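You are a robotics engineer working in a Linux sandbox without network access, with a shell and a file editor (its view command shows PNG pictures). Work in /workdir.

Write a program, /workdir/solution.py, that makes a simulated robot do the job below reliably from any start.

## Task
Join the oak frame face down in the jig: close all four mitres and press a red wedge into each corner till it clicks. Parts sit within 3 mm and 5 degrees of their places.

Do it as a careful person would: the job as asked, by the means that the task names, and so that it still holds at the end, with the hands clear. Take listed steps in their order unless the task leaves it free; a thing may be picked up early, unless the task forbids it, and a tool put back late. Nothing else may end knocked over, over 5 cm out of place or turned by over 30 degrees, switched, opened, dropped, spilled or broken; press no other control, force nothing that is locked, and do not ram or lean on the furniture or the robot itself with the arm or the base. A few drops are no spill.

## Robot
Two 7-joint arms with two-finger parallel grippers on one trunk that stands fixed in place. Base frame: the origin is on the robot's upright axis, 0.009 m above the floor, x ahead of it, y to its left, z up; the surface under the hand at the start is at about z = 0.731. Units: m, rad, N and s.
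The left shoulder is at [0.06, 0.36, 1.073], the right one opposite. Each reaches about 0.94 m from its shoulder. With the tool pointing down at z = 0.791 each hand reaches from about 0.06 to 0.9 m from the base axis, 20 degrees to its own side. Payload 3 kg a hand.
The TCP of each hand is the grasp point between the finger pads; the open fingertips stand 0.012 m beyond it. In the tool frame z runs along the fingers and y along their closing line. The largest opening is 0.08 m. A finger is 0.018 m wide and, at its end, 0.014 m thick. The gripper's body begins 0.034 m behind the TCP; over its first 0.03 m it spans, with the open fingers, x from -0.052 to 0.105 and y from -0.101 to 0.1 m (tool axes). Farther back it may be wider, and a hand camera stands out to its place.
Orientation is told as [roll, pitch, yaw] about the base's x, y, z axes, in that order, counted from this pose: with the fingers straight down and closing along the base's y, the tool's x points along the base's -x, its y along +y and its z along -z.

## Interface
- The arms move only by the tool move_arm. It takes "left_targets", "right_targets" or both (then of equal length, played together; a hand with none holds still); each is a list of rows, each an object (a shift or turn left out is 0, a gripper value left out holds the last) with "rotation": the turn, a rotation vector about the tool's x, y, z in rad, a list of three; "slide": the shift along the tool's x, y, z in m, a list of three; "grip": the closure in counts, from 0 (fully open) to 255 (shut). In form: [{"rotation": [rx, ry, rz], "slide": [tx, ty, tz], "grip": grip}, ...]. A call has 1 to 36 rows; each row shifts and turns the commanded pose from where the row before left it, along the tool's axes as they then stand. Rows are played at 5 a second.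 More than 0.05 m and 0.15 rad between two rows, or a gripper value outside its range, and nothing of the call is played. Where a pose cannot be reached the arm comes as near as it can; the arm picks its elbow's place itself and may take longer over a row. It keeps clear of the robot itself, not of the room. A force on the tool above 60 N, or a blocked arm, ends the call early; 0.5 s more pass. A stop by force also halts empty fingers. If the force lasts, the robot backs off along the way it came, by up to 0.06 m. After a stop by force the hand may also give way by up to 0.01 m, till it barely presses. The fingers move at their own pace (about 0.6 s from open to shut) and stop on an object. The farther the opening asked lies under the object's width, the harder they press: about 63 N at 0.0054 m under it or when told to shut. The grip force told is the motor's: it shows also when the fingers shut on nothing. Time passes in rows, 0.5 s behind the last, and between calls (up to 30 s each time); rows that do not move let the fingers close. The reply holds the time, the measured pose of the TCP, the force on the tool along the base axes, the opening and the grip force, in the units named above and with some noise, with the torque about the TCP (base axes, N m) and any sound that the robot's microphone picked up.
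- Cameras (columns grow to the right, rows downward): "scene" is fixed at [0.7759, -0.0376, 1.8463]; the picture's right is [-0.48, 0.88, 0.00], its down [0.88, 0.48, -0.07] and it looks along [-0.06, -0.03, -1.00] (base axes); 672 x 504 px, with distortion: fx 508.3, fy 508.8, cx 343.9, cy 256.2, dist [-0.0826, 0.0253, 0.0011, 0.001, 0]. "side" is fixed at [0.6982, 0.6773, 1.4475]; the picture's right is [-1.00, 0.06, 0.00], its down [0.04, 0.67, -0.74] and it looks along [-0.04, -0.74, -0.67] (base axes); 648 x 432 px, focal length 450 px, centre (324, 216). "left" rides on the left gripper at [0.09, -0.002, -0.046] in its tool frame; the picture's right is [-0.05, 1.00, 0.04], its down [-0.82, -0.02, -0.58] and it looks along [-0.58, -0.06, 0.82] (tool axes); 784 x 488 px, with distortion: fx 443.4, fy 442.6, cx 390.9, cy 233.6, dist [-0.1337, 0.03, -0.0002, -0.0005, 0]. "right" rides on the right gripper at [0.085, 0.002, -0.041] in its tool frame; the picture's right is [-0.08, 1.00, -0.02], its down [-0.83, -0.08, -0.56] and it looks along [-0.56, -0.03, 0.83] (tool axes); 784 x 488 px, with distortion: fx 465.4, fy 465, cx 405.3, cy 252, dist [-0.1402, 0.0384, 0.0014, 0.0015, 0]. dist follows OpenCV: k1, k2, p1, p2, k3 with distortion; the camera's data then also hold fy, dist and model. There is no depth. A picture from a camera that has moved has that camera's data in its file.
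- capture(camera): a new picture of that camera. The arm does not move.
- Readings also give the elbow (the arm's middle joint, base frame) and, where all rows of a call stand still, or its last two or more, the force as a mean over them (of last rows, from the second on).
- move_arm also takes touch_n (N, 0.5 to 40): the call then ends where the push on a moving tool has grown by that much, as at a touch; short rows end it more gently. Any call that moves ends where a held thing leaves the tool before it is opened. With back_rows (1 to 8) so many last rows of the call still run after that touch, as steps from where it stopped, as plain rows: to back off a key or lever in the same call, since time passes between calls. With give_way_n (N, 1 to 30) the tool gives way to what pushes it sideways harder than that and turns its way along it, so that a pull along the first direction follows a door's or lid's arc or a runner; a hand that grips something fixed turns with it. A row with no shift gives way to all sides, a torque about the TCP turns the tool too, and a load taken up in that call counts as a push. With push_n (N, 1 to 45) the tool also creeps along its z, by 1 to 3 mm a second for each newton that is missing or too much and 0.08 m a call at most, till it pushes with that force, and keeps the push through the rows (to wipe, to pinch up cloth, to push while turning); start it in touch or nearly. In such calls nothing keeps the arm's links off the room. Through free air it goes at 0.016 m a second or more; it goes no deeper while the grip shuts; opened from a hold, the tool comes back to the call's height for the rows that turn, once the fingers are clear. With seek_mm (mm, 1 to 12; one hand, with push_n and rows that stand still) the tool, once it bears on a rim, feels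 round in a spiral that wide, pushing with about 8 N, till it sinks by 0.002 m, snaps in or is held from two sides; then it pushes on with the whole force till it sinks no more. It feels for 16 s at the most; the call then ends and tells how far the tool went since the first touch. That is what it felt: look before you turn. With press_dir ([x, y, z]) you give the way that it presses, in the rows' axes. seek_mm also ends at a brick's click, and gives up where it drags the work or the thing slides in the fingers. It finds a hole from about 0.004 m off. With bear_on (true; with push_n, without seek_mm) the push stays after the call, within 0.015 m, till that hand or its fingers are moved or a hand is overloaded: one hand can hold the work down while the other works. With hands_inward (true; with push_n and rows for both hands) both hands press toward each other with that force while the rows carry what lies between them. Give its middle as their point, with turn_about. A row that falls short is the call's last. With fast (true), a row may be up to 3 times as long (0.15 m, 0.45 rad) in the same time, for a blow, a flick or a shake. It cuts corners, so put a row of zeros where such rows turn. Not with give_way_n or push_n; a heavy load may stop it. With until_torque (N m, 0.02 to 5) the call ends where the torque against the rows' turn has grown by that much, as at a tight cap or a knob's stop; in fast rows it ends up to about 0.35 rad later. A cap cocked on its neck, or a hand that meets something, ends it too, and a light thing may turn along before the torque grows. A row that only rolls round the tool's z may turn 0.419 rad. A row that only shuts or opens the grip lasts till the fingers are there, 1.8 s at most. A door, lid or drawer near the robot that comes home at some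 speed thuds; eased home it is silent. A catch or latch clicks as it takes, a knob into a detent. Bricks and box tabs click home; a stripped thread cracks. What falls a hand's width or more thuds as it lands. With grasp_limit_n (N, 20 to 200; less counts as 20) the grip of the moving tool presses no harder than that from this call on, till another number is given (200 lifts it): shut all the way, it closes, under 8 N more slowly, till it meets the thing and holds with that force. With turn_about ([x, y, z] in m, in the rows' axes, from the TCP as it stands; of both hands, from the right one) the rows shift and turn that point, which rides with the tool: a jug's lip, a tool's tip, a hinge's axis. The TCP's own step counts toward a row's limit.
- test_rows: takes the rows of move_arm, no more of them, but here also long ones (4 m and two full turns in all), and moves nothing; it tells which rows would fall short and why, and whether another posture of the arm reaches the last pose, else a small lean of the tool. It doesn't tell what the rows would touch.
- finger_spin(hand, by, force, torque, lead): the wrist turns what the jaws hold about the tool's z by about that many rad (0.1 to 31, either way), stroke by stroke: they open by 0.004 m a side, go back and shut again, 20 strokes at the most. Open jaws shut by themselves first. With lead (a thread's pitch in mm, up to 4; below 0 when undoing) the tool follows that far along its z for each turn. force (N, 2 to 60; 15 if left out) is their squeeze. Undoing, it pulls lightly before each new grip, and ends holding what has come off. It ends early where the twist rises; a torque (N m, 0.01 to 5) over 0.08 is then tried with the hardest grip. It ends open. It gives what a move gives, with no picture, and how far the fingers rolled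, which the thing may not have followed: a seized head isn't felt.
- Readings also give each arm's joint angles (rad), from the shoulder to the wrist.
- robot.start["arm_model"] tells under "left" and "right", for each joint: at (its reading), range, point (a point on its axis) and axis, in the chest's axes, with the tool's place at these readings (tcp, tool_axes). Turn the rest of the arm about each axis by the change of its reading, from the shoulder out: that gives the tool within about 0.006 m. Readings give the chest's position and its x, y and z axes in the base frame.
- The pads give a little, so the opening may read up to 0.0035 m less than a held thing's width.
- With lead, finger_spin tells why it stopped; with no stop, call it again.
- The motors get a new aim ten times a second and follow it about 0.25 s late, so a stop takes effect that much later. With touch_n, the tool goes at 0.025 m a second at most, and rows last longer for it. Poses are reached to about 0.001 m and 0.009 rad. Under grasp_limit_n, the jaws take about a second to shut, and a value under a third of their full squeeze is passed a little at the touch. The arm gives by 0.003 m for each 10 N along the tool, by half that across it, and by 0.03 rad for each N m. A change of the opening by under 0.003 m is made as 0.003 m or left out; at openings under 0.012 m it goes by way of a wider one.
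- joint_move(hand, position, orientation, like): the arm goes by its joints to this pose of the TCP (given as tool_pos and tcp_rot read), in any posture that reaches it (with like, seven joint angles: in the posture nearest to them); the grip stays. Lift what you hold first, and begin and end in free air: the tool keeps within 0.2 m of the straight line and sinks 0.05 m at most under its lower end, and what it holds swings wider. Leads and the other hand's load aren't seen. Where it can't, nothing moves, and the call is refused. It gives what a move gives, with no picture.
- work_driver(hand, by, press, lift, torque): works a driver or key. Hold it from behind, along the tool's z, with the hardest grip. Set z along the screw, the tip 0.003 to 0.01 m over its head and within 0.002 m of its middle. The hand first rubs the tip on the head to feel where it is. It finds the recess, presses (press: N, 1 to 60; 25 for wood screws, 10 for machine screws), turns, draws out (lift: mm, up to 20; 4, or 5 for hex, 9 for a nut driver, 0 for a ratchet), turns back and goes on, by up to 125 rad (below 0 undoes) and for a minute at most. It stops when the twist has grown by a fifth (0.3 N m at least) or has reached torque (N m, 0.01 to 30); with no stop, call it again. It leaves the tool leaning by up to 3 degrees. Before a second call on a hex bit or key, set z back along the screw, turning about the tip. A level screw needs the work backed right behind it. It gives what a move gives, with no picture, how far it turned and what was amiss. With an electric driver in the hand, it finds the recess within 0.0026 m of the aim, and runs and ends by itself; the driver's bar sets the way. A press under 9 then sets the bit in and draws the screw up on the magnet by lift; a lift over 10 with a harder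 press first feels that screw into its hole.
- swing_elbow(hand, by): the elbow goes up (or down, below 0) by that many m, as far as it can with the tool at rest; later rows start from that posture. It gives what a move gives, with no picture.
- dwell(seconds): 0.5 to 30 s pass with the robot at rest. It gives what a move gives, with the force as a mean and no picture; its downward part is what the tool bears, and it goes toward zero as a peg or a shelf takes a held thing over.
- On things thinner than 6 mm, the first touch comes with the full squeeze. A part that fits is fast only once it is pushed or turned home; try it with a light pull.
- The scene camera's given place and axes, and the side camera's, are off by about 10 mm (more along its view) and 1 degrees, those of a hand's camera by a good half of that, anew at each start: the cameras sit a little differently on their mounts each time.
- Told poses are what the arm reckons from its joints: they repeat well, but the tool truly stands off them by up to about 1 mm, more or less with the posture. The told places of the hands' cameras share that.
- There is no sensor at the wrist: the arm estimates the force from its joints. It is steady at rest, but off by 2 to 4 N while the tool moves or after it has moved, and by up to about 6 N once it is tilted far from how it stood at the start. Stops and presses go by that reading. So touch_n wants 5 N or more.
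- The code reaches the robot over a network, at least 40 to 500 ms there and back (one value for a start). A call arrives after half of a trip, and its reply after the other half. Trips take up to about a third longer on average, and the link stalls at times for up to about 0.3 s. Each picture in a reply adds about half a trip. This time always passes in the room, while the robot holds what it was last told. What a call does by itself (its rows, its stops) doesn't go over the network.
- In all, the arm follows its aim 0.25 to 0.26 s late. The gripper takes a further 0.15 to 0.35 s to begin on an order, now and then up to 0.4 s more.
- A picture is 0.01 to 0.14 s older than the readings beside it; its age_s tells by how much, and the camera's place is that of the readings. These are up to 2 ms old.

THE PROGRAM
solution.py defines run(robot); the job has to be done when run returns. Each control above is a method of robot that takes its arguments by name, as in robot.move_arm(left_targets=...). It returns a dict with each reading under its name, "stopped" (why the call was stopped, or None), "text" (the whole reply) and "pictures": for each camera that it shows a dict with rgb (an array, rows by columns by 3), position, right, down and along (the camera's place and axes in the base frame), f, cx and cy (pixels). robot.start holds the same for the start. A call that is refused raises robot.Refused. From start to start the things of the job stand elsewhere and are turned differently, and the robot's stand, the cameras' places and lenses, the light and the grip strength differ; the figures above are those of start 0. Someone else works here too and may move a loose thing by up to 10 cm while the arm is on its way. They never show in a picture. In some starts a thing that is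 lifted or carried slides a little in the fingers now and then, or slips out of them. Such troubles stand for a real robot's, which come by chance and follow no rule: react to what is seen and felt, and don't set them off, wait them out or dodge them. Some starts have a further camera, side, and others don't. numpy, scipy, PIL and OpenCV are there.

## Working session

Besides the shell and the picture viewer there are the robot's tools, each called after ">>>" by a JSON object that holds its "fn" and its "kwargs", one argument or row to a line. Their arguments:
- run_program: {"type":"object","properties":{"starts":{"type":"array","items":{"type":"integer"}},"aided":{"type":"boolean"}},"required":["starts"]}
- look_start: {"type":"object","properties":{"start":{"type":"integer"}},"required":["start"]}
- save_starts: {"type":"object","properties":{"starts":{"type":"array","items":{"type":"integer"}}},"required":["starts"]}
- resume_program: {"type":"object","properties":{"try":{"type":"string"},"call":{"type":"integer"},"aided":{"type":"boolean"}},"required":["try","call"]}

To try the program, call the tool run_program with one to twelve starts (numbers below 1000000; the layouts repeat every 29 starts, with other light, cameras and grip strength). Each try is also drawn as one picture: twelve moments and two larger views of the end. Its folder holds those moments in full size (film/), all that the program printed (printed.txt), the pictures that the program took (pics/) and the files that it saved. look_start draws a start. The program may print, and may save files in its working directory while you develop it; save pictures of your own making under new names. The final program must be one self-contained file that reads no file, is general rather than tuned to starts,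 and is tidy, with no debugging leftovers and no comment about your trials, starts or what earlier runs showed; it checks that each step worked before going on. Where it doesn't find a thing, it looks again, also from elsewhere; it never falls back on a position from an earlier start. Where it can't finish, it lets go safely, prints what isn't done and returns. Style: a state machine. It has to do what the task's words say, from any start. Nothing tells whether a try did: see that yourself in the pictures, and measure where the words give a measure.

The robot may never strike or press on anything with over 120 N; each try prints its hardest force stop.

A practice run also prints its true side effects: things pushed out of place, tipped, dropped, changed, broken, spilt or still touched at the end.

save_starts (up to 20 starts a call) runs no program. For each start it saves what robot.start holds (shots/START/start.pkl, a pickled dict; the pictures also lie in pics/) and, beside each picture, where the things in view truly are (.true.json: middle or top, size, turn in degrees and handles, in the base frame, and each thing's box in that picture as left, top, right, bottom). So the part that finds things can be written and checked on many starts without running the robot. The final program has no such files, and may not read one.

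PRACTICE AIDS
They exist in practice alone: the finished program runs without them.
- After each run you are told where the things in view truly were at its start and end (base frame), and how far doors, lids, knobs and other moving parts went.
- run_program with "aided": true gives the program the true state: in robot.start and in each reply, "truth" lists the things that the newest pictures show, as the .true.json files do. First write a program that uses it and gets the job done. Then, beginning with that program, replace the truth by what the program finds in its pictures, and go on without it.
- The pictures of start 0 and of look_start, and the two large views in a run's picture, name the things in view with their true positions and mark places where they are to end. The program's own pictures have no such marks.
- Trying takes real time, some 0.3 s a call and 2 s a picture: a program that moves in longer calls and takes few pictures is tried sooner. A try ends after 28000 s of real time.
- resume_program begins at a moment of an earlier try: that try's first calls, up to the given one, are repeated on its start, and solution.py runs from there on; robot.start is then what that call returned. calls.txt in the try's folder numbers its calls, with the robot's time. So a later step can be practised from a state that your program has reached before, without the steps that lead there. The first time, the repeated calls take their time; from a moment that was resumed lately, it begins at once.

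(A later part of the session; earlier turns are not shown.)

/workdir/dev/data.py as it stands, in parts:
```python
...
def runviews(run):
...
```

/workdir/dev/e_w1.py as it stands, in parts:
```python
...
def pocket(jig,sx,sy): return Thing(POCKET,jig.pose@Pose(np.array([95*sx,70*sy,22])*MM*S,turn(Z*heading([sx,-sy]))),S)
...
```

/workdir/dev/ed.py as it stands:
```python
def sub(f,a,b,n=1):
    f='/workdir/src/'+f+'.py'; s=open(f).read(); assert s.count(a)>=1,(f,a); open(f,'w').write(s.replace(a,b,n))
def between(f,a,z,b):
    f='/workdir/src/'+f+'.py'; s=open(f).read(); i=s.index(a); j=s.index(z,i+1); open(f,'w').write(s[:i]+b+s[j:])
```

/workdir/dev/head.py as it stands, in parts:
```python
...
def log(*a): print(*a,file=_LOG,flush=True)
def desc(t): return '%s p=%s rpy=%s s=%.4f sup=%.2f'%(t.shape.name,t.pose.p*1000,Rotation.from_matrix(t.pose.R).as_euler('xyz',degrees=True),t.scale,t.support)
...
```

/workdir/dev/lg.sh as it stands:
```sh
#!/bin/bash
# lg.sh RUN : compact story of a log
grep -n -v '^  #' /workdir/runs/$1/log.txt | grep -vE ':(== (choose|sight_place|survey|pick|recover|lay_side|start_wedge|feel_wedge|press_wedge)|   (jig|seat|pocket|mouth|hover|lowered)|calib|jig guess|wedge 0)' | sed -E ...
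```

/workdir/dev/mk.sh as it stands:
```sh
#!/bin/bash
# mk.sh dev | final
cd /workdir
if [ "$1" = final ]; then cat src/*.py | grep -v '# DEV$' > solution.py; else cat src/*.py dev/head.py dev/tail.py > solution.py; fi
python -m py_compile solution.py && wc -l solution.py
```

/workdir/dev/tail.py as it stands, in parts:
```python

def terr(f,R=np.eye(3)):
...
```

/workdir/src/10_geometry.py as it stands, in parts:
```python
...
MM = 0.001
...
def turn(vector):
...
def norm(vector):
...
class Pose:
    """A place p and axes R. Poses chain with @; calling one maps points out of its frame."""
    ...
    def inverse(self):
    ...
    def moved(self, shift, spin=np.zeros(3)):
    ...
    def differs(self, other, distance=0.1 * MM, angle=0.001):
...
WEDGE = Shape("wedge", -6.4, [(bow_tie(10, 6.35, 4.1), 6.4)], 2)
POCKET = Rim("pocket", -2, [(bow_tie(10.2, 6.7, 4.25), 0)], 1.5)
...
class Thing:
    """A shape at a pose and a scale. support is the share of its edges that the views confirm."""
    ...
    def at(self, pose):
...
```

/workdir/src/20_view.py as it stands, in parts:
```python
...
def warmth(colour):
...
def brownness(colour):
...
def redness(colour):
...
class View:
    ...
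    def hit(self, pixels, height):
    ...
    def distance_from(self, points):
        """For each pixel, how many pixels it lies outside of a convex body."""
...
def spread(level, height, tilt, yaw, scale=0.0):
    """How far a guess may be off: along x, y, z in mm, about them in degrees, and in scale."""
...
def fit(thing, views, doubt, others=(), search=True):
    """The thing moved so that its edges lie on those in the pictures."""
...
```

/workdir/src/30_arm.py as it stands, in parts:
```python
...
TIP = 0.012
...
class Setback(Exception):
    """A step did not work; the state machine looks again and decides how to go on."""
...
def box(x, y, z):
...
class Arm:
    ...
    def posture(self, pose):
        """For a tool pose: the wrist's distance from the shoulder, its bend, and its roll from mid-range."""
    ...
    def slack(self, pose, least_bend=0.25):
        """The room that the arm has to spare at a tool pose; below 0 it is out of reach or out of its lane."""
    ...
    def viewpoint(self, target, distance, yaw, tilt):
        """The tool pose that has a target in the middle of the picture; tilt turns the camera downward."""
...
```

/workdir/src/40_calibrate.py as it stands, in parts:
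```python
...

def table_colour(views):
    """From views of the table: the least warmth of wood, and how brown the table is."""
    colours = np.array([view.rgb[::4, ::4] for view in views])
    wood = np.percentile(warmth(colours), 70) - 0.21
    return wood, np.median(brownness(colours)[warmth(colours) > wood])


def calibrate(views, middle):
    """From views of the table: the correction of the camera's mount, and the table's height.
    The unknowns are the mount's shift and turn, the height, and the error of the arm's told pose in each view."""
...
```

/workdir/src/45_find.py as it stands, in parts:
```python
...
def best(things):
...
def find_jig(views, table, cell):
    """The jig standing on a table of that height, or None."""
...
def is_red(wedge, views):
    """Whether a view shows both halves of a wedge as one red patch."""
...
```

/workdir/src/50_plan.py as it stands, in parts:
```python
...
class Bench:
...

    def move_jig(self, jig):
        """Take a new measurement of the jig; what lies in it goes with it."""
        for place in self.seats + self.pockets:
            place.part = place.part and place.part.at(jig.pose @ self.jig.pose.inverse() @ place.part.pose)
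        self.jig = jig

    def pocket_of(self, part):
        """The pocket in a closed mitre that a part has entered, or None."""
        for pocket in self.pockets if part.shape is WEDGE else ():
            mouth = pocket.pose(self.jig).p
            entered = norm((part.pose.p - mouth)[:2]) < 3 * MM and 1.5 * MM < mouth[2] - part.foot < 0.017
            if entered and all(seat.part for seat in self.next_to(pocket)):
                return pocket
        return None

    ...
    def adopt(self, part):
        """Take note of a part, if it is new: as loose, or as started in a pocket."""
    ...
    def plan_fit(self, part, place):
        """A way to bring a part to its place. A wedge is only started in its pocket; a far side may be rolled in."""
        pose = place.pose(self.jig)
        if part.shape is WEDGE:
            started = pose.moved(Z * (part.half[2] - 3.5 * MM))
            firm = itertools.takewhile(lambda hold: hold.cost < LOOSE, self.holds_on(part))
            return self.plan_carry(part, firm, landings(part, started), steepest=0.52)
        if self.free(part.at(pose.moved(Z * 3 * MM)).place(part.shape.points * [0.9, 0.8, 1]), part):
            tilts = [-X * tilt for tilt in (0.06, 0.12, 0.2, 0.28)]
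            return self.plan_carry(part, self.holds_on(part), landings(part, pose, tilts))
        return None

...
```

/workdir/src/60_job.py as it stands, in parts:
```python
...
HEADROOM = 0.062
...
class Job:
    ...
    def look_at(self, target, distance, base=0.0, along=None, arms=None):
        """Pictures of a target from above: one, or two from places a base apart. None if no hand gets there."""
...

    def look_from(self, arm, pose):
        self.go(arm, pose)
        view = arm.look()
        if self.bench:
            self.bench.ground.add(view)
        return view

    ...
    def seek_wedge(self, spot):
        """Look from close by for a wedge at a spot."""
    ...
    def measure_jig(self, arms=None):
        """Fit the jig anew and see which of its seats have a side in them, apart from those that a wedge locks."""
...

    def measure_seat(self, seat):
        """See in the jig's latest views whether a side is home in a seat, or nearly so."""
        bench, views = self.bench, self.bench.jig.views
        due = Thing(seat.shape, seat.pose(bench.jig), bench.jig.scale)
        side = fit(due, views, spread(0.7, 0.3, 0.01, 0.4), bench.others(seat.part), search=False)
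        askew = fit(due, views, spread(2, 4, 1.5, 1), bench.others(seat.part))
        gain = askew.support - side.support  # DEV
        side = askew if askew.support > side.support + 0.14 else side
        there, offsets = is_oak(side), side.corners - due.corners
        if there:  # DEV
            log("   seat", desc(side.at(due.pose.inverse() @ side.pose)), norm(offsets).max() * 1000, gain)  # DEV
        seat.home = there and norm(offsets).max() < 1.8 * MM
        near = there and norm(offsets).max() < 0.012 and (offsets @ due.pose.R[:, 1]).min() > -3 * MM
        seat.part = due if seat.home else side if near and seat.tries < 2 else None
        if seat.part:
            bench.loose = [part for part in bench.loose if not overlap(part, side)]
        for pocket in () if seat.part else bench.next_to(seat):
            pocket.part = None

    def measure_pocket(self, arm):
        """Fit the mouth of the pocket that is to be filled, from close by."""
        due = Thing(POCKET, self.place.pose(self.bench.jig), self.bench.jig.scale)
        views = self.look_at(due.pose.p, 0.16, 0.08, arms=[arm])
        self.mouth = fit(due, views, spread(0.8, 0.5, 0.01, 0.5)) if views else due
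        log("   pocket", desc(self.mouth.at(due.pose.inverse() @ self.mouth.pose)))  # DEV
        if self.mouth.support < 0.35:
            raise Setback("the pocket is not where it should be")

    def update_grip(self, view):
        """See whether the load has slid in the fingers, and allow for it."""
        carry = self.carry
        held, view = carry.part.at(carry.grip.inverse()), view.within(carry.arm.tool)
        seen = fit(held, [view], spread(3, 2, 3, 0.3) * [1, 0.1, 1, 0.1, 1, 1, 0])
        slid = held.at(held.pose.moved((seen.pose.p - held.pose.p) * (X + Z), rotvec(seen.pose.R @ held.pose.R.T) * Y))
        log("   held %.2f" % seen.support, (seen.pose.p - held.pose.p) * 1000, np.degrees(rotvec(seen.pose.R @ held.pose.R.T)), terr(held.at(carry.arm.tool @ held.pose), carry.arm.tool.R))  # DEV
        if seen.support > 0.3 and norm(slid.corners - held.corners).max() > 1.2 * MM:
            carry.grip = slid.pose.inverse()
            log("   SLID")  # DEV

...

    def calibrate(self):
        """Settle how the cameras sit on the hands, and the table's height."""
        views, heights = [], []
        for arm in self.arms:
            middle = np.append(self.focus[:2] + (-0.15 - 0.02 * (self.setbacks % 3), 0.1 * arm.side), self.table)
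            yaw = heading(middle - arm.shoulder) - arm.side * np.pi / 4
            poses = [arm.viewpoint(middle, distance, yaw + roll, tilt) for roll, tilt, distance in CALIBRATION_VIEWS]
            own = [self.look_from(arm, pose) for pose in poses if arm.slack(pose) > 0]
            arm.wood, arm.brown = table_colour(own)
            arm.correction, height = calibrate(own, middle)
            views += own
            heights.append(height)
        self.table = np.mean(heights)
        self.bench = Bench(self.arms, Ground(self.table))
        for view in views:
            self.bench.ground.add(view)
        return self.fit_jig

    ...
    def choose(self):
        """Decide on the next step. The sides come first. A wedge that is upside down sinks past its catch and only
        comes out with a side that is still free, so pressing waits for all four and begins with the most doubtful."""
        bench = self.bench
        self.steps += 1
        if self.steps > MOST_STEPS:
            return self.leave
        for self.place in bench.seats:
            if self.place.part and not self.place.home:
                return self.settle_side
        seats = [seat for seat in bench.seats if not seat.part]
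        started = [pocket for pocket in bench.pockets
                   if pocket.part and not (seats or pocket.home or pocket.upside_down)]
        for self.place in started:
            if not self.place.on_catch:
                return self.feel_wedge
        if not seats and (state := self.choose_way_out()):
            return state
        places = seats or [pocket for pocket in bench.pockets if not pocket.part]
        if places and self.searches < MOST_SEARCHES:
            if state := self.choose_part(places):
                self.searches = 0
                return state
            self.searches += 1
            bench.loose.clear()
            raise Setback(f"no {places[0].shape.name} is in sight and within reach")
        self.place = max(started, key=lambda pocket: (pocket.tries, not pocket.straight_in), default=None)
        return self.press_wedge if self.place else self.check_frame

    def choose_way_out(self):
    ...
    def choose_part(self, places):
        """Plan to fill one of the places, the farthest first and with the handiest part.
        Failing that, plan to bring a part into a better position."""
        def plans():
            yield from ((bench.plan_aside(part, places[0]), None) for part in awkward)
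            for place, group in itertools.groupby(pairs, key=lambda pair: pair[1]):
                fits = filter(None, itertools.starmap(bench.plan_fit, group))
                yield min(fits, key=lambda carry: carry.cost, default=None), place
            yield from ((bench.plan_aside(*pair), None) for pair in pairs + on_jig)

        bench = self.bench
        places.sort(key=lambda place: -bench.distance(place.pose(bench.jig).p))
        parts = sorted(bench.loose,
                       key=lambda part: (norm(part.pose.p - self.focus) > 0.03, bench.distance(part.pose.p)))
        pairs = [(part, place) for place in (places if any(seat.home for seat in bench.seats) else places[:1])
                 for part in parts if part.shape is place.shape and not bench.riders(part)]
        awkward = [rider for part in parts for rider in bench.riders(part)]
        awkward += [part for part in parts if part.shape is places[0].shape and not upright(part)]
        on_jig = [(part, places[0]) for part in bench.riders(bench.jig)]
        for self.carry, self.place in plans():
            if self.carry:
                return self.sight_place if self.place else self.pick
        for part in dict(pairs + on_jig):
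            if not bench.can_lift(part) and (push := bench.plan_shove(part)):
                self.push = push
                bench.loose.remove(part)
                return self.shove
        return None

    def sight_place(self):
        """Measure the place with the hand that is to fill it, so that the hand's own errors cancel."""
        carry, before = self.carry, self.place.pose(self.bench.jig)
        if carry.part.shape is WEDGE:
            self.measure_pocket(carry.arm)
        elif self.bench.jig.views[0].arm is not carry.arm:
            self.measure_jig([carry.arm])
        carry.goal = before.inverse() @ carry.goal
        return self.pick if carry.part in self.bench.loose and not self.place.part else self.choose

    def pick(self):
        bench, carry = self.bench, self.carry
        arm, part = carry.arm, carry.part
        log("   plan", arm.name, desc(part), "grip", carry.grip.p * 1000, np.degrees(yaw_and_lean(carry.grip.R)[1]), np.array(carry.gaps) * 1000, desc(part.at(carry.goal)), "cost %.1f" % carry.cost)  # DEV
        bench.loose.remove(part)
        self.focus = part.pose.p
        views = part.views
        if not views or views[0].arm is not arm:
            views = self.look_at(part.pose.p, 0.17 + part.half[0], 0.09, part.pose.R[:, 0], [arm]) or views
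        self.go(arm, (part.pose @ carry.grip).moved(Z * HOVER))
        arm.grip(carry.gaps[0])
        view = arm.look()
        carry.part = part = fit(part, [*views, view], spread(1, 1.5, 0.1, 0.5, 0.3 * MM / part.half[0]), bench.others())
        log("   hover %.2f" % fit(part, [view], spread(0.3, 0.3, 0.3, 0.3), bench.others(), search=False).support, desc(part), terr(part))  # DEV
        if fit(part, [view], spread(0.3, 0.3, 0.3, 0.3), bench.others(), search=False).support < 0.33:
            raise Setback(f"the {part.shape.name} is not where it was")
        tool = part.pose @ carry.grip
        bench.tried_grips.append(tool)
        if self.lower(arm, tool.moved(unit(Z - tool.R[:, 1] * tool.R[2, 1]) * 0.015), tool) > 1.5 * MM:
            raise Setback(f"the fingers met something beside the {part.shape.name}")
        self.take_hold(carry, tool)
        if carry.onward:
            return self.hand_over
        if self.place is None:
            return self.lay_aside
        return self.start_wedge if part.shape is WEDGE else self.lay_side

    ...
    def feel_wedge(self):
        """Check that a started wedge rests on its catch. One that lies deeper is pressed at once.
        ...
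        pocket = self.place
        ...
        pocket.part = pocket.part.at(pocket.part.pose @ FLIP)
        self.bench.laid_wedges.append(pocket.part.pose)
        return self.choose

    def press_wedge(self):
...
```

View /workdir/view/p.png

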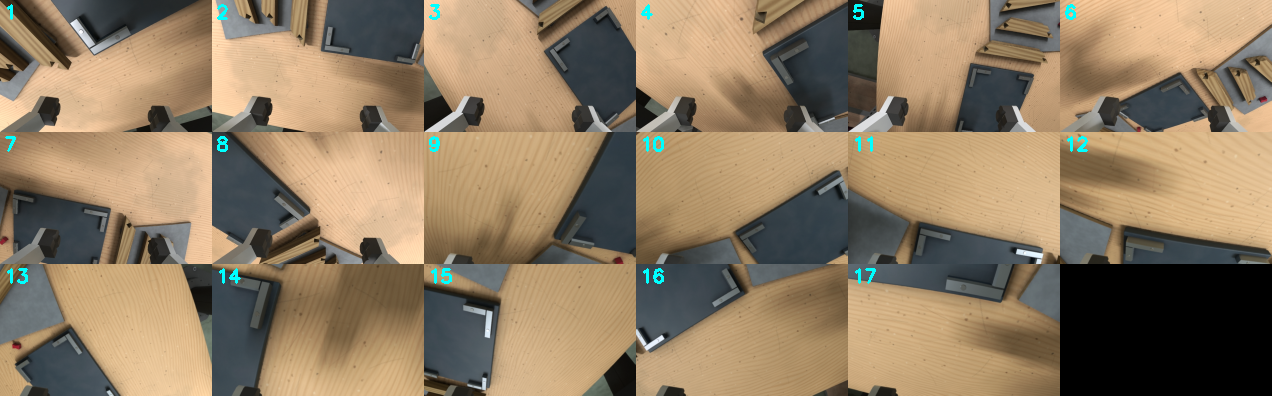

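```bash
cd /workdir && cat runs/02[58]*/log.txt runs/03[12]*/log.txt | grep '^   jig jig' | sed -E 's/.*sup=([0-9.]+).*/\1/' | sort -n | awk '{a[NR]=$1} END{print NR; for(i=1;i<=14;i++) printf "%s ",a[i]; print "|",a[int(NR*.1)],a[int(NR*.5)]}'; cat runs/02[58]*/log.txt runs/03[12]*/log.txt | grep '^   pocket' | sed -E 's/.*sup=([0-9.]+).*/\1/' | grep -v '^0.00' | sort -n | awk '{a[NR]=$1} END{print NR; for(i=1;i<=10;i++) printf "%s ",a[i]; print "|",a[int(NR*.1)],a[int(NR*.5)]}';  for k in 'hover.*side' 'hover.*wedge' mouth; do cat runs/02[58]*/log.txt runs/03[12]*/log.txt | grep "^   $k" | awk '{print $2}' | sort -n | awk '{a[NR]=$1} END{print NR; for(i=1;i<=16;i++) printf "%s ",a[i]; print "|",a[int(NR*.1)],a[int(NR*.5)]}'; done; grep -n 'look_at(\|measure_jig(' src/*.py | cut -c1-170; dev/lg.sh 032_start2033 175 | tail -n +32 | grep -v 'press [0-9]'
```

```text
378
0.07 0.39 0.54 0.55 0.57 0.57 0.57 0.57 0.58 0.58 0.58 0.58 0.58 0.58 | 0.64 0.72
151
0.20 0.56 0.60 0.63 0.63 0.65 0.66 0.66 0.67 0.67 | 0.68 0.77
167
0.02 0.19 0.29 0.29 0.29 0.29 0.31 0.36 0.44 0.50 0.52 0.53 0.53 0.54 0.55 0.55 | 0.55 0.67
221
0.04 0.48 0.52 0.55 0.56 0.58 0.60 0.60 0.61 0.61 0.61 0.62 0.62 0.64 0.64 0.64 | 0.64 0.74
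140
0.56 0.60 0.60 0.61 0.61 0.61 0.62 0.62 0.63 0.63 0.63 0.63 0.63 0.63 0.64 0.64 | 0.63 0.73
src/60_job.py:65:    def look_at(self, target, distance, base=0.0, along=None, arms=None):
src/60_job.py:176:        views = self.look_at(spot, 0.17, 0.08) or self.look_at(spot, 0.26, 0.1)
src/60_job.py:182:        views = self.look_at(bar.p, 0.27, 0.1, bar.R[:, 0]) or self.look_at(bar.p, 0.35, 0.1, bar.R[:, 0])
src/60_job.py:202:    def measure_jig(self, arms=None):
src/60_job.py:205:        views = self.look_at(bench.jig.pose.p, 0.32, 0.13, bench.jig.pose.R[:, 0], arms)
src/60_job.py:241:        views = self.look_at(due.pose.p, 0.16, 0.08, arms=[arm])
src/60_job.py:267:                  for view in self.look_at(np.array([x, y, self.table]), 0.42, along=Y))
src/60_job.py:294:        views = self.look_at(np.append(self.rough_jig.p[:2], self.table), 0.35, 0.13, self.rough_jig.R[:, 0])
src/60_job.py:310:                for view in self.look_at(np.append(target[:2], self.table + 7 * MM), 0.4, along=Y):
src/60_job.py:393:            self.measure_jig([carry.arm])
src/60_job.py:405:            views = self.look_at(part.pose.p, 0.17 + part.half[0], 0.09, part.pose.R[:, 0], [arm]) or views
src/60_job.py:461:        self.measure_jig([arm])
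src/60_job.py:478:        self.measure_jig()
src/60_job.py:499:            self.measure_jig([arm])
src/60_job.py:524:        self.measure_jig()
src/60_job.py:525:        if pocket.part and not is_red(pocket.part, self.look_at(pocket.part.pose.p, 0.2, 0.08)):
src/60_job.py:561:            self.measure_jig()
src/60_job.py:574:        self.measure_jig()
src/60_job.py:577:                                           or is_red(pocket.part, self.look_at(pocket.part.pose.p, 0.2, 0.08)))
src/60_job.py:594:        self.measure_jig()
357: pushed [0.1 -1.4 1.2] 2.302282728804707
373: plan right wedge p=[810.3 -399.2 747.1] rpy=[-90. 0. 10.8] sup=0.5 grip [0. -9.9 7.8] [70. -0. 0.] [28.0 31.6] wedge p=[440.6 0. 749.4] rpy=[-22.9 0. 90. ] sup=0.5 cost 9
388:== lay_aside
396: heldw err [0.2 -0.7 -0.8 -88. ]
398:!! stopped in row 3 (right hand): the held thing left the tool; the commanded pose is now the measured one
431: adopt wedge p=[394.2 0.9 746.5] rpy=[-0. 0. 89.4] sup=0.6 err [1.2 -0. -0.5 89.5]
448: plan left wedge p=[394.2 0.9 746.5] rpy=[-0. 0. 89.4] sup=0.6 grip [0. -0. 10.7] [0. -0. 0.] [31.6 31.6] wedge p=[0. -0.0 3.4] rpy=[0. 0. 0.] sup=0.6 cost 0.9
471: heldw err [-0.5 1.1 -1.5 -89.8]
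477: SEEK [0.5 -0.4 -2.7]
501: proud 0.2 wood 0.2
539:!! a wedge did not click
562: proud 0.3 wood 0.2
566: plan right long side p=[756.4 4.0 766.9] rpy=[-0.0 -0.1 81.2] sup=0.0 grip [-32.5 -3.7 12. ] [0. -0. 0.] [41.4 41.4] long side p=[504.7 0. 752.3] rpy=[0. 0. 90.] sup=0.0 
589:== lay_aside
596: held 0.4 [0.2 -0.1 0.0] [-0.0 -0.0 -0.1] err [0.1 -1. -1.3 -0.3]
610: seek ('long side p=[505.8 -0.2 752.0] rpy=[-0. 0. 89.8] sup=0.5', np.float64(83.9703991563774))
611: adopt long side p=[505.8 -0.2 752.0] rpy=[-0. 0. 89.8] sup=0.5 err [0.9 -0.3 0.1 -0.2]
612: adopt wedge p=[509.4 102.6 756.0] rpy=[180. 0. 134.8] sup=0.5 err [2.4 -1.3 0.1 89.8]
626: plan right wedge p=[509.4 102.6 756.0] rpy=[180. 0. 134.8] sup=0.5 grip [12.5 0. -10.7] [0. -180. 0.] [20.1 23.7] wedge p=[506.1 -238.4 749.3] rpy=[180. 11.4 90. ] sup=0.
637:== lay_aside
644: heldw err [1.7 -0.5 -0.8 89.2]
658: adopt wedge p=[506.0 -242.7 745.9 ] rpy=[-180. 0. 90.0] sup=0.6 
663: plan right long side p=[505.8 -0.2 752.0] rpy=[-0. 0. 89.8] sup=0.5 grip [-32.5 -3.7 12. ] [0. -0. 0.] [41.4 41.4] long side p=[0. 0. 0.] rpy=[0. 0. 0.] sup=0.5 cost 0.1
680: held 0.4 [-0.1 -0.2 -0.6] [-0.0 -0.3 -0.0] 
681: SLID
687: pushed [0.4 -1.1 -0.0] 2.302282728804884
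704: plan right wedge p=[506.0 -242.7 745.9 ] rpy=[-180. 0. 90.0] sup=0.6 grip [0. 4.6 -12.6] [-160. 0. 0.] [31.6 28.0] wedge p=[446.3 -3.2 749.4] rpy=[112.9 0. 0. ] sup=0.6 c
716:== lay_aside
720:!! stopped (right hand): the held thing left the tool; the commanded pose is now the measured one
751: adopt wedge p=[528.5 -316.0 746.0] rpy=[-90. 0. 74.5] sup=0.5 err [0.5 -1. -1. -44.4]
754: plan right wedge p=[528.5 -316.0 746.0] rpy=[-90. 0. 74.5] sup=0.5 grip [0. -10.5 -1.8] [100. 0. 0.] [31.6 31.6] wedge p=[448.0 0. 748.5] rpy=[-101.4 0. -90. ] sup=0.5 co
766:== lay_aside
774: heldw err [1.3 0.7 0.1 -33.8]
789: adopt wedge p=[445.6 0.2 746.4] rpy=[90. 0. 90.3] sup=0.6 err [0.7 -0.7 -0.5 -44.6]
793: plan left wedge p=[445.6 0.2 746.4] rpy=[90. 0. 90.3] sup=0.6 grip [0. 12.6 4.6] [-70. -0. 0.] [31.6 28.0] wedge p=[443.3 0. 749.4] rpy=[22.9 0. -90. ] sup=0.6 cost 8.9
818:== lay_aside
826: heldw err [0.9 0.6 -1. -88. ]
840: adopt wedge p=[444.7 0.2 746.7 ] rpy=[-0. -0. 89.3] sup=0.6 err [0.7 1.3 -0.3 89.3]
853: plan left wedge p=[444.7 0.2 746.7 ] rpy=[-0. -0. 89.3] sup=0.6 grip [0. 0. 10.7] [0. 0. -0.] [23.7 23.7] wedge p=[0. -0.0 3.4] rpy=[0. 0. 0.] sup=0.6 cost 1.2
871: heldw err [1.4 1.2 -1. -89.6]
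877: SEEK [4.3 4.0 -1.8]
898: bar 0.7 [704.9 120.4 758.4 ] ('long side p=[693.1 119.5 774.9 ] rpy=[-1.9 -2.0 171.2] sup=0.4', np.float64(7.71459512291053))
906: seek ('short side p=[704.3 117.1 767.7] rpy=[0. -0. 170.8] sup=0.6', np.float64(62.1426441388677))
907: adopt short side p=[704.3 117.1 767.7] rpy=[0. -0. 170.8] sup=0.6 err [0.4 1.1 0.7 -0.2]
908: adopt wedge p=[779.7 108.2 771.7] rpy=[-180. 0. 125.8] sup=0.6 err [-0.2 1.2 0.7 88.8]
910:== settle_side
948: plan right wedge p=[686.9 -270.3 756.0] rpy=[-0. 0. 5.0] sup=0.6 grip [0. -4.6 12.6] [20. -0. 0.] [31.6 31.6] wedge p=[0. -0.0 3.4] rpy=[0. 0. 180.] sup=0.6 cost 4.2
969: heldw err [-0. 1.9 0.3 -0.5]
975: SEEK [0.6 0.3 2.0]
976:!! the wedge does not go into its pocket
986: heldw err [-1.3 0.3 -0. -0. ]
1021: adopt wedge p=[687.3 -269.8 755.7] rpy=[0. 0. 3.7] sup=0.6 err [0.3 -0.9 0.7 -0.3]
1142: plan right wedge p=[713.6 -373.2 755.5] rpy=[0. 0. 87.2] sup=0.7 grip [0. -4.6 12.6] [20. -0. 0.] [31.6 31.6] wedge p=[0. -0.0 3.4] rpy=[0. 0. 180.] sup=0.7 cost 4.2
1163: heldw err [0.8 1.7 -0.7 0.1]
1169: SEEK [1.0 0.2 2.5 ]
1170:!! the wedge does not go into its pocket
1180: heldw err [-0.6 -1.2 -0.6 -0.6]
1217: adopt wedge p=[713.6 -373.3 756. ] rpy=[-0. 0. 87.2] sup=0.6 err [0.6 -1.4 1. -0.7]
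1240: plan left long side p=[762.8 4.8 767.2] rpy=[-0.0 -0.0 81.1 ] sup=0.0 grip [-12.9 -3.7 14.0] [0. 16.0 -0. ] [41.4 41.4] long side p=[511.1 0. 752.3] rpy=[0. 0. -90.] sup
1260:== lay_aside
1268: held 0.6 [-0.7 -0.4 3.9] [-0.0 2.8 -0.0] err [1.5 0.9 -5.1 0.2]
1269: SLID
1283: seek ('long side p=[510.7 0.8 752.2] rpy=[0. 0. -90.2] sup=0.6', np.float64(121.7153403521309))
1284: adopt long side p=[510.7 0.8 752.2] rpy=[0. 0. -90.2] sup=0.6 err [0.8 0.8 0.2 -0.3]
1285: adopt wedge p=[507.0 -102.0 756.2] rpy=[-180. -0. -45.2] sup=0.6 err [0.1 0.9 0.2 87.7]
1302: plan left wedge p=[507.0 -102.0 756.2] rpy=[-180. -0. -45.2] sup=0.6 grip [12.5 0. -10.7] [0. 180. -0.] [20.1 23.7] wedge p=[480.1 -210. 747.3] rpy=[180. 0. 90.] sup=0.6
1313:== lay_aside
1320: heldw err [0.4 1.1 -0.4 -89.2]
1336: adopt wedge p=[479.5 -209.8 746.3] rpy=[-180. 0. 89.4] sup=0.6 
1341: plan left long side p=[510.7 0.8 752.2] rpy=[0. 0. -90.2] sup=0.6 grip [-29.1 -3.7 14.0] [0. 16.0 -0. ] [41.4 41.4] long side p=[0. 0. 0.] rpy=[0. 0. 0.] sup=0.6 cost 2.
1362: held 0.6 [-0.2 -0.2 -0.7] [0.0 -1.3 -0.0] 
1363: SLID
1369: pushed [-0.2 -1.5 0.7] 2.302282728804973
1388: plan right wedge p=[479.5 -209.8 746.3] rpy=[-180. 0. 89.4] sup=0.6 grip [0. 4.6 -12.6] [-160. 0. 0.] [31.6 28.0] wedge p=[450.2 -3.2 749.4] rpy=[112.9 0. 0. ] sup=0.6 c
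1412:== lay_aside
1420: heldw err [0.7 -1.1 0.2 -65.7]
1435: adopt wedge p=[449.9 -2.5 746.9 ] rpy=[90. 0. 0.3] sup=0.6 err [1. -0.5 -0.1 -44.6]
1439: plan left wedge p=[449.9 -2.5 746.9 ] rpy=[90. 0. 0.3] sup=0.6 grip [0. 12.2 6.9] [-44. -0. 0.] [28.0 31.6] wedge p=[446.9 0. 749.4] rpy=[22.9 0. -90. ] sup=0.6 cost 12.
1462:== lay_aside
1465:!! stopped in row 3 (left hand): the held thing left the tool; the commanded pose is now the measured one
1496: adopt wedge p=[450.2 -54.5 746.9] rpy=[0. -0. -0.2] sup=0.6 err [1.2 1.5 -0.1 -0.2]
1508: plan left wedge p=[450.2 -54.5 746.9] rpy=[0. -0. -0.2] sup=0.6 grip [0. 0. 10.7] [-0. -0. 0.] [31.6 31.6] wedge p=[0.0 -0.0 3.4] rpy=[0. 0. 0.] sup=0.6 cost 0.1
1525: heldw err [-0.7 0.3 -0.9 -0.4]
1538: proud 0.9 wood 0.5
1556: plan right wedge p=[687.3 -269.8 755.7] rpy=[0. 0. 3.7] sup=0.6 grip [-0. 0. 10.7] [0. -0. 0.] [23.7 23.7] wedge p=[-0.0 -0.0 3.4] rpy=[0. 0. 180.] sup=0.6 cost 1.0
1573: heldw err [0. -1. -1. -0.1]
1586: proud 0.8 wood 1.2
1601: plan right wedge p=[713.6 -373.3 756. ] rpy=[-0. 0. 87.2] sup=0.6 grip [-0. 0. 10.7] [0. -0. 0.] [23.7 23.7] wedge p=[0.0 0.0 3.4] rpy=[0. 0. 0.] sup=0.6 cost 1.3
1620: heldw err [-0.9 -1.5 -0.7 -0. ]
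1633: proud 1.1 wood 0.7
1647: plan right wedge p=[664.8 -169.1 746.6] rpy=[0. -0. 164.4] sup=0.5 grip [0. -2.6 14.9] [10. -0. 0.] [31.6 31.6] wedge p=[-0.0 0.0 3.4] rpy=[0. 0. 180.] sup=0.5 cost 4.2
1662: heldw err [-0.5 -1.7 -0.3 -0.5]
1675: proud 0.9 wood 1.1
1734:== check_frame
1749:== leave
```

```bash
cd /workdir && sed -n '872,948p;1000,1040p;1218,1240p' runs/032_start2033/log.txt | grep -v ' join \| move . 1 \|capture' | sed -E 's/ s=[0-9.]+//g; s/  +/ /g; s/E \[[^]]*\]//' | cut -c1-330; grep -h SEEK runs/02[58]*/log.txt runs/03[12]*/log.txt | sed -E 's/ +/ /g; s/SEEK//' | tr '\n' ' '
```

```text
 mouth 0.60 [0.13 0.07 0.27]
 #632 t=860.8 move l 11 {'touch_n': 8} p [776. 104.5 796.7] r [ 0.29 0.11 -53.57] F [-3.4, 0.1, 5.9]  gap 12.3 26N 
 lowered [ 0.43 -0.03 3.43] [ 0.14 -0.09 0.19]
 #633 t=877.5 move l 3 {'push_n': 8, 'seek_mm': 4, 'press_dir': [-0.0009105488875790839, -0.0022845214820427923, 0.9999969759265877]} p [779.9 108.6 791.4] r [ 0. 0. -53.] F [-2.29, -0.98, 8.88]  gap 12.3 26N {'the left tool went since the first touch': [0.004, 0.0041, -0.0049]}
 SEEK [ 4.33 4.07 -1.87]
 #634 t=879.5 move l 3 p [779.8 108.6 791.4] r [ 0. 0. -53.] F [-1.24, -0.68, 1.3]  gap 23.3 0N 
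 #635 t=880.9 move l 4 p [779.2 106.4 817.4] r [ -0.52 -0.11 -53. ] F [0.3, -2.4, -1.0]  gap 23.3 0N 
 jig jig p=[687.93 14.35 753.79] rpy=[-0.04 -0.11 80.81] sup=0.39 err [-0.1 -3.7 -1.2 -0.2]
 seat long side p=[ 5.27 -0.36 1.47] rpy=[-2.17 -0.15 0.1 ] sup=0.49 5.93046321421752 0.15643601246882605
 seat long side p=[ 0.03 -0.5 0.16] rpy=[-0. -0. -0.04] sup=0.36 0.5986196437193992 0.11964150266648904
 seat short side p=[ 0.14 -4.84 1.9 ] rpy=[-0.62 0.06 0.02] sup=0.57 5.462126750874389 0.3348255924590848
 seat short side p=[-0.1 5.61 1.69] rpy=[0.23 0.09 0.02] sup=0.57 5.938838482171301 0.3545716378325714
== survey
 bar 0.78 [704.99 120.44 758.4 ] ('long side p=[693.16 119.57 774.9 ] rpy=[ -1.91 -2.08 171.29] sup=0.46', np.float64(7.751459512291053))
 seek ('short side p=[704.39 117.12 767.74] rpy=[ 0. -0. 170.83] sup=0.62', np.float64(62.19426441388677))
 adopt short side p=[704.39 117.12 767.74] rpy=[ 0. -0. 170.83] sup=0.62 err [ 0.4 1.1 0.7 -0.2]
 adopt wedge p=[779.78 108.24 771.74] rpy=[-180. 0. 125.83] sup=0.62 err [-0.2 1.2 0.7 88.8]
== choose
== settle_side
 #656 t=913.7 move l 3 p [780.4 77.3 813.9] r [ -0.11 0. -112.7 ] F [-0.2, -1.98, 1.79]  gap 0.0 18N 
 #657 t=917.4 move l 18 {'touch_n': 8} p [780.6 76.3 791.5] r [ -0.11 0. -112.7 ] F [0.1, -1.3, 1.7]  gap 0.0 18N stopped in row 16 (left hand): TOUCH 
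 #658 t=919.3 move l 7 p [780.9 76.6 791.4] r [ 0. 0. -112.7] F [-5.13, -1.65, 13.05]  gap 0.0 18N 
 press 15 [ 0.21 -0.45 -0.43] [-4.9 0.5 11.4] 0
 #659 t=920.6 move l 4 p [780.9 76.6 791.4] r [ 0.23 0. -112.7 ] F [-0.3, -1.66, 14.55]  gap 0.0 18N 
 press 15 [ 0.21 -0.45 -0.43] [-0.2 0.4 12.9] 0
 #660 t=922.4 move l 6 p [781. 78.2 822.2] r [ 0.17 0. -112.19] F [-0.7, -2.9, 0.5]  gap 0.0 18N 
 jig jig p=[688.54 19.93 754.94] rpy=[-0.04 -0.12 80.82] sup=0.67 err [ 0.5 1.9 -0.1 -0.2]
 seat long side p=[ 0.05 -0.22 0.37] rpy=[ 0. -0. 0.07] sup=0.55 0.5349434417792033 -0.002734765707248177
 seat long side p=[0.39 0.04 0.34] rpy=[-0. -0. -0.03] sup=0.52 0.5351820176443568 0.05042326590245272
 seat short side p=[0.16 0.64 0.55] rpy=[-0. -0. 0.08] sup=0.63 0.9582054788082581 -0.02288986062042575
 seat short side p=[-0.03 -0.17 0.36] rpy=[0. 0. 0.05] sup=0.56 0.43582544580621124 -0.0057203901418184655
== survey
== choose
== sight_place
 pocket pocket p=[-3.45 0.81 0.42] rpy=[ 0. -0. 0.85] sup=0.79
== pick
 plan right wedge p=[ 686.97 -270.36 756.03] rpy=[-0. 0. 5.09] sup=0.67 grip [ 0. -4.62 12.69] [20. -0. 0.] [31.67 31.67] wedge p=[ 0. -0.01 3.43] rpy=[ 0. 0. 180.] sup=0.67 cost 4.2
 jig jig p=[691.08 15.25 755.37] rpy=[-0.04 -0.11 80.61] sup=0.58 err [ 1.1 -0.7 0.4 -0.4]
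 seat long side p=[ 0.4 -0.24 0.24] rpy=[-0. -0. 0.08] sup=0.52 0.6423389625813858 0.04246764520608304
 seat long side p=[ 0.29 -0.17 0.22] rpy=[-0. 0. -0.05] sup=0.56 0.45172512780883256 0.0004159389418909587
 seat short side p=[ 0.46 -0.21 0.17] rpy=[-0. -0. 0.13] sup=0.60 0.6816895419477784 0.003280289243004386
 seat short side p=[-0.15 -0.19 0.2 ] rpy=[-0. -0. 0.03] sup=0.50 0.3400197074715268 0.00250934952384968
== survey
wedge 0.6798236316678402 0.3688861388210655
 adopt wedge p=[ 687.3 -269.85 755.74] rpy=[0. 0. 3.7] sup=0.68 err [ 0.3 -0.9 0.7 -0.3]
wedge 0.48910269269070644 0.3079198658632438
== choose
== pick
 plan left long side p=[762.81 4.89 767.22] rpy=[-0.04 -0.09 81.1 ] sup=0.00 grip [-12.94 -3.79 14.02] [ 0. 16.04 -0. ] [41.42 41.42] long side p=[511.11 0. 752.32] rpy=[ 0. 0. -90.] sup=0.00 cost 2.2
  [-1.31 -0.22 -2.36]   [-2.47 2.2 0.37]   [ 0.11 -0.4 1.25]   [-1.21 -0.16 -0.84]   [0.93 1.08 2.36]   [ 8.41 5.19 -0.3 ]   [-1.09 0.91 0.94]   [-1.88 -0.86 -0.12]   [0.74 1.06 0.11]   [ 0.08 -0.12 0.27]   [-0.6 0.05 -2.26]   [0.49 0.11 1.21]   [-2.05 -3.59 4.39]   [-0.72 0.37 -0.95]   [ 0.55 -0.48 -2.72]   [ 4.33 4.07 -1.87]   [0.69 0.34 2.04]   [1.04 0.27 2.5 ]   [-1.25 -0.01 -1.78]   [-3.8 6.49 -0.9 ] 
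```

```bash
cd /workdir && for f in runs/02[5-9]*/log.txt runs/03[12]*/log.txt; do awk -v f=$f '/^   plan/{match($0,/sup=[0-9.]+/); s=substr($0,RSTART+4,RLENGTH-4)} /^   hover/{ if ($2<0.5 || (s>0 && $2/s<0.72)) {e=$0; sub(/.*sup=/,"",e); print substr(f,6,13),NR,$3,$2,"plan",s,"ratio",(s>0?$2/s:0),e}}' $f; done
```

```text
025_start605/ 412 short 0.29 plan 0.52 ratio 0.557692 0.35 err [-82.9 186.   -3.1 136.4]
025_start605/ 547 short 0.29 plan 0.53 ratio 0.54717 0.36 err [-83.2 186.1  -3.4 136.6]
025_start605/ 689 short 0.31 plan 0.52 ratio 0.596154 0.36 err [-82.7 186.3  -3.4 136.7]
025_start605/ 825 short 0.29 plan 0.51 ratio 0.568627 0.37 err [-82.9 186.2  -3.1 136.6]
025_start605/ 954 short 0.29 plan 0.53 ratio 0.54717 0.36 err [-83.  186.2  -3.8 136.6]
025_start608/ 419 short 0.19 plan 0.44 ratio 0.431818 0.32 err [ 0.1  4.  -1.8  1.4]
026_start14/l 432 long 0.06 plan 0.50 ratio 0.12 0.37 err [-39.   63.7   0.3  -0.4]
026_start14/l 469 long 0.38 plan 0.49 ratio 0.77551 0.44 err [-0.6 -0.4  0.5  0.1]
026_start4/lo 711 short 0.37 plan 0.57 ratio 0.649123 0.51 err [ -31.5 -127.1   33.  -117.6]
027_start1/lo 174 short 0.36 plan 0.45 ratio 0.8 0.44 err [ -15.1  564.1   26.3 -178.7]
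027_start1/lo 578 long 0.33 plan 0.44 ratio 0.75 0.37 
027_start14/l 560 short 0.47 plan 0.60 ratio 0.783333 0.58 err [ 0.9  1.2 -0.1 -1. ]
027_start14/l 1093 short 0.31 plan 0.47 ratio 0.659574 0.37 err [-66.7 -25.1  31.7 -26.3]
027_start14/l 1261 long 0.12 plan 0.45 ratio 0.266667 0.37 err [-76.7 577.4   8.1  82.9]
027_start14/l 1698 long 0.10 plan 0.46 ratio 0.217391 0.38 err [-57.2 578.6   7.2  83.1]
027_start14/l 2142 long 0.21 plan 0.46 ratio 0.456522 0.41 err [  6.4  -0.3  29.1 179.2]
027_start16/l 212 short 0.43 plan 0.49 ratio 0.877551 0.48 err [-1.9  0.5  2.3 -0.2]
027_start16/l 481 long 0.45 plan 0.60 ratio 0.75 0.52 err [-0.3  0.2  1.7 -0.4]
027_start4/lo 665 short 0.43 plan 0.64 ratio 0.671875 0.56 err [ 0.  -0.   0.3  0. ]
028_start898/ 193 long 0.36 plan 0.48 ratio 0.75 0.40 err [ 0.1 -0.8  0.5  0.1]
029_start14/l 471 short 0.39 plan 0.53 ratio 0.735849 0.45 err [ 0.4 -1.3 -2.1 -0.2]
029_start22/l 218 long 0.45 plan 0.58 ratio 0.775862 0.48 err [-1.1 -0.7  2.1 -0. ]
029_start9/lo 342 short 0.49 plan 0.54 ratio 0.907407 0.53 err [-0.3 -0.7  0.9  0.5]
029_start9/lo 499 wedge 0.17 plan 0.75 ratio 0.226667 0.64 err [ 30.  132.5  -0.7  85.8]
029_start9/lo 876 long 0.41 plan 0.69 ratio 0.594203 0.58 err [ 0.3 -0.9 -0.1 -0.4]
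031_start2012 447 wedge 0.04 plan 0.66 ratio 0.0606061 0.52 err [-30.7 -47.9   0.3   2.5]
032_start2043 187 short 0.02 plan 0.72 ratio 0.0277778 0.46 err [-71.9  27.2   1.4  -0.3]awk: cmd. line:1: (FILENAME=runs/025_start583/log.txt FNR=553) fatal: division by zero attempted
awk: cmd. line:1: (FILENAME=runs/025_start586/log.txt FNR=536) fatal: division by zero attempted
awk: cmd. line:1: (FILENAME=runs/025_start588/log.txt FNR=794) fatal: division by zero attempted
awk: cmd. line:1: (FILENAME=runs/025_start605/log.txt FNR=1437) fatal: division by zero attempted
awk: cmd. line:1: (FILENAME=runs/028_start873/log.txt FNR=539) fatal: division by zero attempted
awk: cmd. line:1: (FILENAME=runs/028_start876/log.txt FNR=580) fatal: division by zero attempted
awk: cmd. line:1: (FILENAME=runs/028_start878/log.txt FNR=547) fatal: division by zero attempted
awk: cmd. line:1: (FILENAME=runs/032_start2033/log.txt FNR=584) fatal: division by zero attempted
awk: cmd. line:1: (FILENAME=runs/032_start2036/log.txt FNR=728) fatal: division by zero attempted
```

```bash
cd /workdir/dev && cat > e44.py <<'EOF'
from ed import *
between('40_calibrate','def table_colour(views):','def calibrate','''def table_colour(views):
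    """From views of the table and the jig: the least warmth of wood, and how brown the table is."""
    colours = np.array([view.rgb[::4, ::4] for view in views])
    steel, table = np.percentile(warmth(colours), (4, 70))
    wood = table - np.clip(0.37 * (table - steel), 0.13, 0.25)
    return wood, np.median(brownness(colours)[warmth(colours) > wood])


''')
between('50_plan','    def move_jig(self, jig):','    def pocket_of','''    def move_jig(self, jig):
        """Take a new measurement of the jig, which looks the same from both ends. What lies in it goes with it."""
        if self.jig and jig.pose.R[:, 0] @ self.jig.pose.R[:, 0] < 0:
            jig = jig.at(jig.pose @ Pose(R=turn(Z * np.pi)))
        for place in self.seats + self.pockets:
            place.part = place.part and place.part.at(jig.pose @ self.jig.pose.inverse() @ place.part.pose)
        self.jig = jig

''')
sub('50_plan','''        pose = place.pose(self.jig)
        if part.shape is WEDGE:
            started''','''        pose = place.pose(self.jig)
        if part.shape is WEDGE:
            if any(norm(other.pose.p - pose.p) < 0.022 for other in self.loose):
                return None
            started''')
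between('60_job','    def look_at(self','    def look_from','''    def look_at(self, target, distance, base=0.0, along=None, prefer=None):
        """Pictures of a target from above: one, or two from places a base apart. They are taken from farther off,
        or by the hand that is not preferred, only where that is needed. None if no hand gets there."""
        def awkwardness(choice):
            arm, far, pose = choice
            camera = pose.R @ arm.mount.R
            askew = 0 if along is None else 1 - abs(camera[:, 0] @ along)
            roll = abs(arm.posture(pose)[2] - arm.posture(arm.aim)[2])
            effort = 2 * np.arccos(-camera[2, 2]) + 2 * askew + 0.15 * roll + norm(pose.p - arm.aim.p)
            return prefer not in (None, arm), far, effort

        choices = [(arm, far, arm.viewpoint(target, distance + far, yaw, tilt)) for arm in self.arms
                   for far in (0, 0.08) for yaw in np.arange(16) * np.pi / 8 for tilt in (-0.1, 0.2, 0.5, 0.8)]
        for arm, _, pose in sorted(choices, key=awkwardness):
            step = pose.R @ arm.mount.R @ [0.45, 0.22, 0] * base
            poses = [pose.moved(step), pose.moved(-step)] if base else [pose]
            if all(arm.slack(pose) > 0.012 and pose.p[2] > self.table + HEADROOM + TIP for pose in poses):
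                return [self.look_from(arm, pose) for pose in poses]
        return []

''')
sub('60_job','self.look_at(spot, 0.17, 0.08) or self.look_at(spot, 0.26, 0.1)','self.look_at(spot, 0.17, 0.08)')
sub('60_job','self.look_at(bar.p, 0.27, 0.1, bar.R[:, 0]) or self.look_at(bar.p, 0.35, 0.1, bar.R[:, 0])','self.look_at(bar.p, 0.27, 0.1, bar.R[:, 0])')
between('60_job','    def measure_jig(self','    def measure_seat','''    def measure_jig(self, prefer=None):
        """Fit the jig anew and see which of its seats have a side in them, apart from those that a wedge locks."""
        bench = self.bench
        views = self.look_at(bench.jig.pose.p, 0.32, 0.13, bench.jig.pose.R[:, 0], prefer)
        if not views:
            raise Setback("no hand can look at the jig")
        doubt, others = spread(2, 2, 0.05, 1), bench.others(bench.jig)
        jig = fit(bench.jig, views, doubt, others)
        log("   jig", desc(jig), terr(jig))  # DEV
        if jig.support < 0.58 and (found := find_jig(views, self.table, MM)):
            jig = best([jig, fit(bench.jig.at(found.pose), views, doubt, others)])
            log("   jig", desc(jig), terr(jig), "refound")  # DEV
        if jig.support < 0.35:
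            self.rough_jig = None
            raise Setback("the jig is not where it was")
        shift = norm(jig.pose.p - bench.jig.pose.p)
        bench.move_jig(jig)
        if shift > 0.025:
            raise Setback("the jig has been moved")
        for seat in itertools.filterfalse(bench.locked, bench.seats):
            self.measure_seat(seat)
        for wedge in list(filter(bench.pocket_of, bench.loose)):
            bench.loose.remove(wedge)
            bench.adopt(wedge)

''')
between('60_job','    def measure_pocket(self','    def update_grip','''    def measure_pocket(self, arm):
        """Fit the mouth of the pocket that is to be filled, from close by, and see that it is empty."""
        due = Thing(POCKET, self.place.pose(self.bench.jig), self.bench.jig.scale)
        views = self.look_at(due.pose.p, 0.16, 0.08, prefer=arm)
        self.mouth = fit(due, views, spread(0.8, 0.5, 0.01, 0.5)) if views else due
        log("   pocket", desc(self.mouth.at(due.pose.inverse() @ self.mouth.pose)))  # DEV
        if self.mouth.support < 0.45 or is_red(self.mouth, views):
            self.seek_wedge(due.pose.p)
            raise Setback("the pocket is covered or not where it should be")

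''')
between('60_job','    def sight_place(self','    def pick(self','''    def sight_place(self):
        """Measure the place with the hand that is to fill it, so that the hand's own errors cancel."""
        bench, carry, place = self.bench, self.carry, self.place
        before = place.pose(bench.jig)
        if carry.part.shape is WEDGE:
            self.measure_pocket(carry.arm)
        elif bench.jig.views[0].arm is not carry.arm:
            self.measure_jig(carry.arm)
        if place.part or carry.part not in bench.loose or place.pose(bench.jig).differs(before, 5 * MM, 0.03):
            return self.choose
        carry.goal = before.inverse() @ carry.goal
        return self.pick

''')
sub('60_job','part.pose.R[:, 0], [arm]) or views','part.pose.R[:, 0], arm) or views')
sub('60_job','self.measure_jig([arm])','self.measure_jig(arm)',5)
sub('60_job','''    def pick(self):
        bench, carry = self.bench, self.carry
''','''    def pick(self):
        """Measure a part once more from just above it, and take hold of it."""
        bench, carry = self.bench, self.carry
''')
sub('60_job','''        bench.loose.remove(part)
        self.focus = part.pose.p
''','''        bench.loose.remove(part)
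        bench.tried_grips.append(part.pose @ carry.grip)
        self.focus = part.pose.p
''')
sub('60_job','''        bench.tried_grips.append(tool)
''','')
EOF
python e44.py && cd .. && dev/mk.sh dev && awk 'length>120 && !/# DEV/' src/*.py; grep -n 'POCKET' src/*.py; sed -n '/^def is_red/,/^def wedges_in/p' src/45_find.py
```

```text
1952 solution.py
src/10_geometry.py:171:POCKET = Rim("pocket", -2, [(bow_tie(10.2, 6.7, 4.25), 0)], 1.5)
src/60_job.py:250:        due = Thing(POCKET, self.place.pose(self.bench.jig), self.bench.jig.scale)
def is_red(wedge, views):
    """Whether a view shows both halves of a wedge as one red patch."""
    halves = wedge.place(np.outer((0.5, -0.5), X) * WEDGE.half) + Z * wedge.half[2]
    return any(all(cv2.pointPolygonTest(np.float32(blob), tuple(pixel), False) > 0 for pixel in view.project(halves))
               for view in views for blob in red_blobs(view, halves[0, 2]))


def wedges_in(side):
```

```bash
cd /workdir/dev && cat > e45.py <<'EOF'
from ed import *
sub('60_job','''        started = [pocket for pocket in bench.pockets
                   if pocket.part and not (seats or pocket.home or pocket.upside_down)]
        for self.place in started:
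            if not self.place.on_catch:
                return self.feel_wedge
        if not seats and''','''        if not seats and''')
sub('60_job','''        self.place = max(started, key=lambda pocket: (pocket.tries, not pocket.straight_in), default=None)
        return self.press_wedge if self.place else self.check_frame
''','''        started = [pocket for pocket in bench.pockets if pocket.part and not pocket.home and not pocket.upside_down]
        if seats or not started:
            return self.check_frame
        self.place = min(started, key=lambda pocket: (pocket.on_catch, -pocket.tries, pocket.straight_in))
        return self.press_wedge if self.place.on_catch else self.feel_wedge
''')
sub('60_job','''        self.bench.laid_wedges.append(pocket.part.pose)
        return self.choose
''','''        self.bench.laid_wedges.append(pocket.part.pose)
        raise Setback("a wedge does not click and seems to be upside down")
''')
sub('60_job','''        if pocket.part and not is_red(pocket.part, self.look_at(pocket.part.pose.p, 0.2, 0.08)):
            pocket.part = None
        raise Setback("a wedge did not click")
''','''        if pocket.part and is_red(pocket.part, self.look_at(pocket.part.pose.p, 0.2, 0.08)):
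            return self.feel_wedge
        pocket.part = None
        raise Setback("a wedge did not click and is not seen in its pocket")
''')
EOF
python e45.py && cd .. && dev/mk.sh dev && awk 'length>120 && !/# DEV/' src/*.py; cd dev; cat > y10.py <<'EOF'
# redness of empty pockets, and of false blobs, against true wedges
from data import *
import re
def peaks(view,height):
    red = cv2.GaussianBlur(redness(view.rgb), (0, 0), 0.7) * view.open
    span = np.ones((int(0.035 * view.focal[0] / max(view.pose.p[2] - height, 0.05)),) * 2)
    return red,cv2.morphologyEx(red, cv2.MORPH_TOPHAT, span)
out=[]
for f in sorted(glob.glob('/workdir/runs/02[58]*/log.txt')+glob.glob('/workdir/runs/03[12]*/log.txt')):
    run=f.split('/')[-2]; L=open(f).read().split('\n'); V=runviews(run); caps=[]; E=[]; W=[]
    for l in L:
        if 'capture' in l: caps.append(int(l.split()[-1]))
        if l.startswith('   pocket') and 'sup=0.00' not in l or l.startswith('   adopt wedge'):
            for v in (V[caps[-1]],V[caps[-2]]):
                a,b=V[caps[-1]],V[caps[-2]]; h=v.arm.table+.035; c=(a.hit(a.centre,h)+b.hit(b.centre,h))/2
                if 'adopt' in l: c=np.array(re.search(r'p=\[([^\]]*)\]',l)[1].split(),float)/1000
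                red,top=peaks(v,h); m=v.distance_from(c+box((-.004,.004),(-.004,.004),[0]))==0
                if m.sum()>20: (W if 'adopt' in l else E).append((np.percentile(red[m],80),np.percentile(top[m],80)))
    out.append((*np.median(E,0),*np.max(E,0),*np.min(W,0),*np.median(W,0),int(run.split('start')[1])))
out=np.array(out); print(out[out[:,0].argsort()][-9:]); print(out[out[:,4].argsort()][:4])
EOF
export OMP_NUM_THREADS=1; python y10.py
```

```text
1951 solution.py
numpy/_core/fromnumeric.py:3860: RuntimeWarning: Mean of empty slice.
  return _methods._mean(a, axis=axis, dtype=dtype,
numpy/_core/_methods.py:144: RuntimeWarning: invalid value encountered in scalar divide
  ret = ret.dtype.type(ret / rcount)
Traceback (most recent call last):
  File "/workdir/dev/y10.py", line 19, in <module>
    out.append((*np.median(E,0),*np.max(E,0),*np.min(W,0),*np.median(W,0),int(run.split('start')[1])))
               ^^^^^^^^^^^^^^^^^^^^^^^^^^^^^^^^^^^^^^^^^^^^^^^^^^^^^^^^^^^^^^^^^^^^^^^^^^^^^^^^^^^^^^
TypeError: Value after * must be an iterable, not numpy.float64
```

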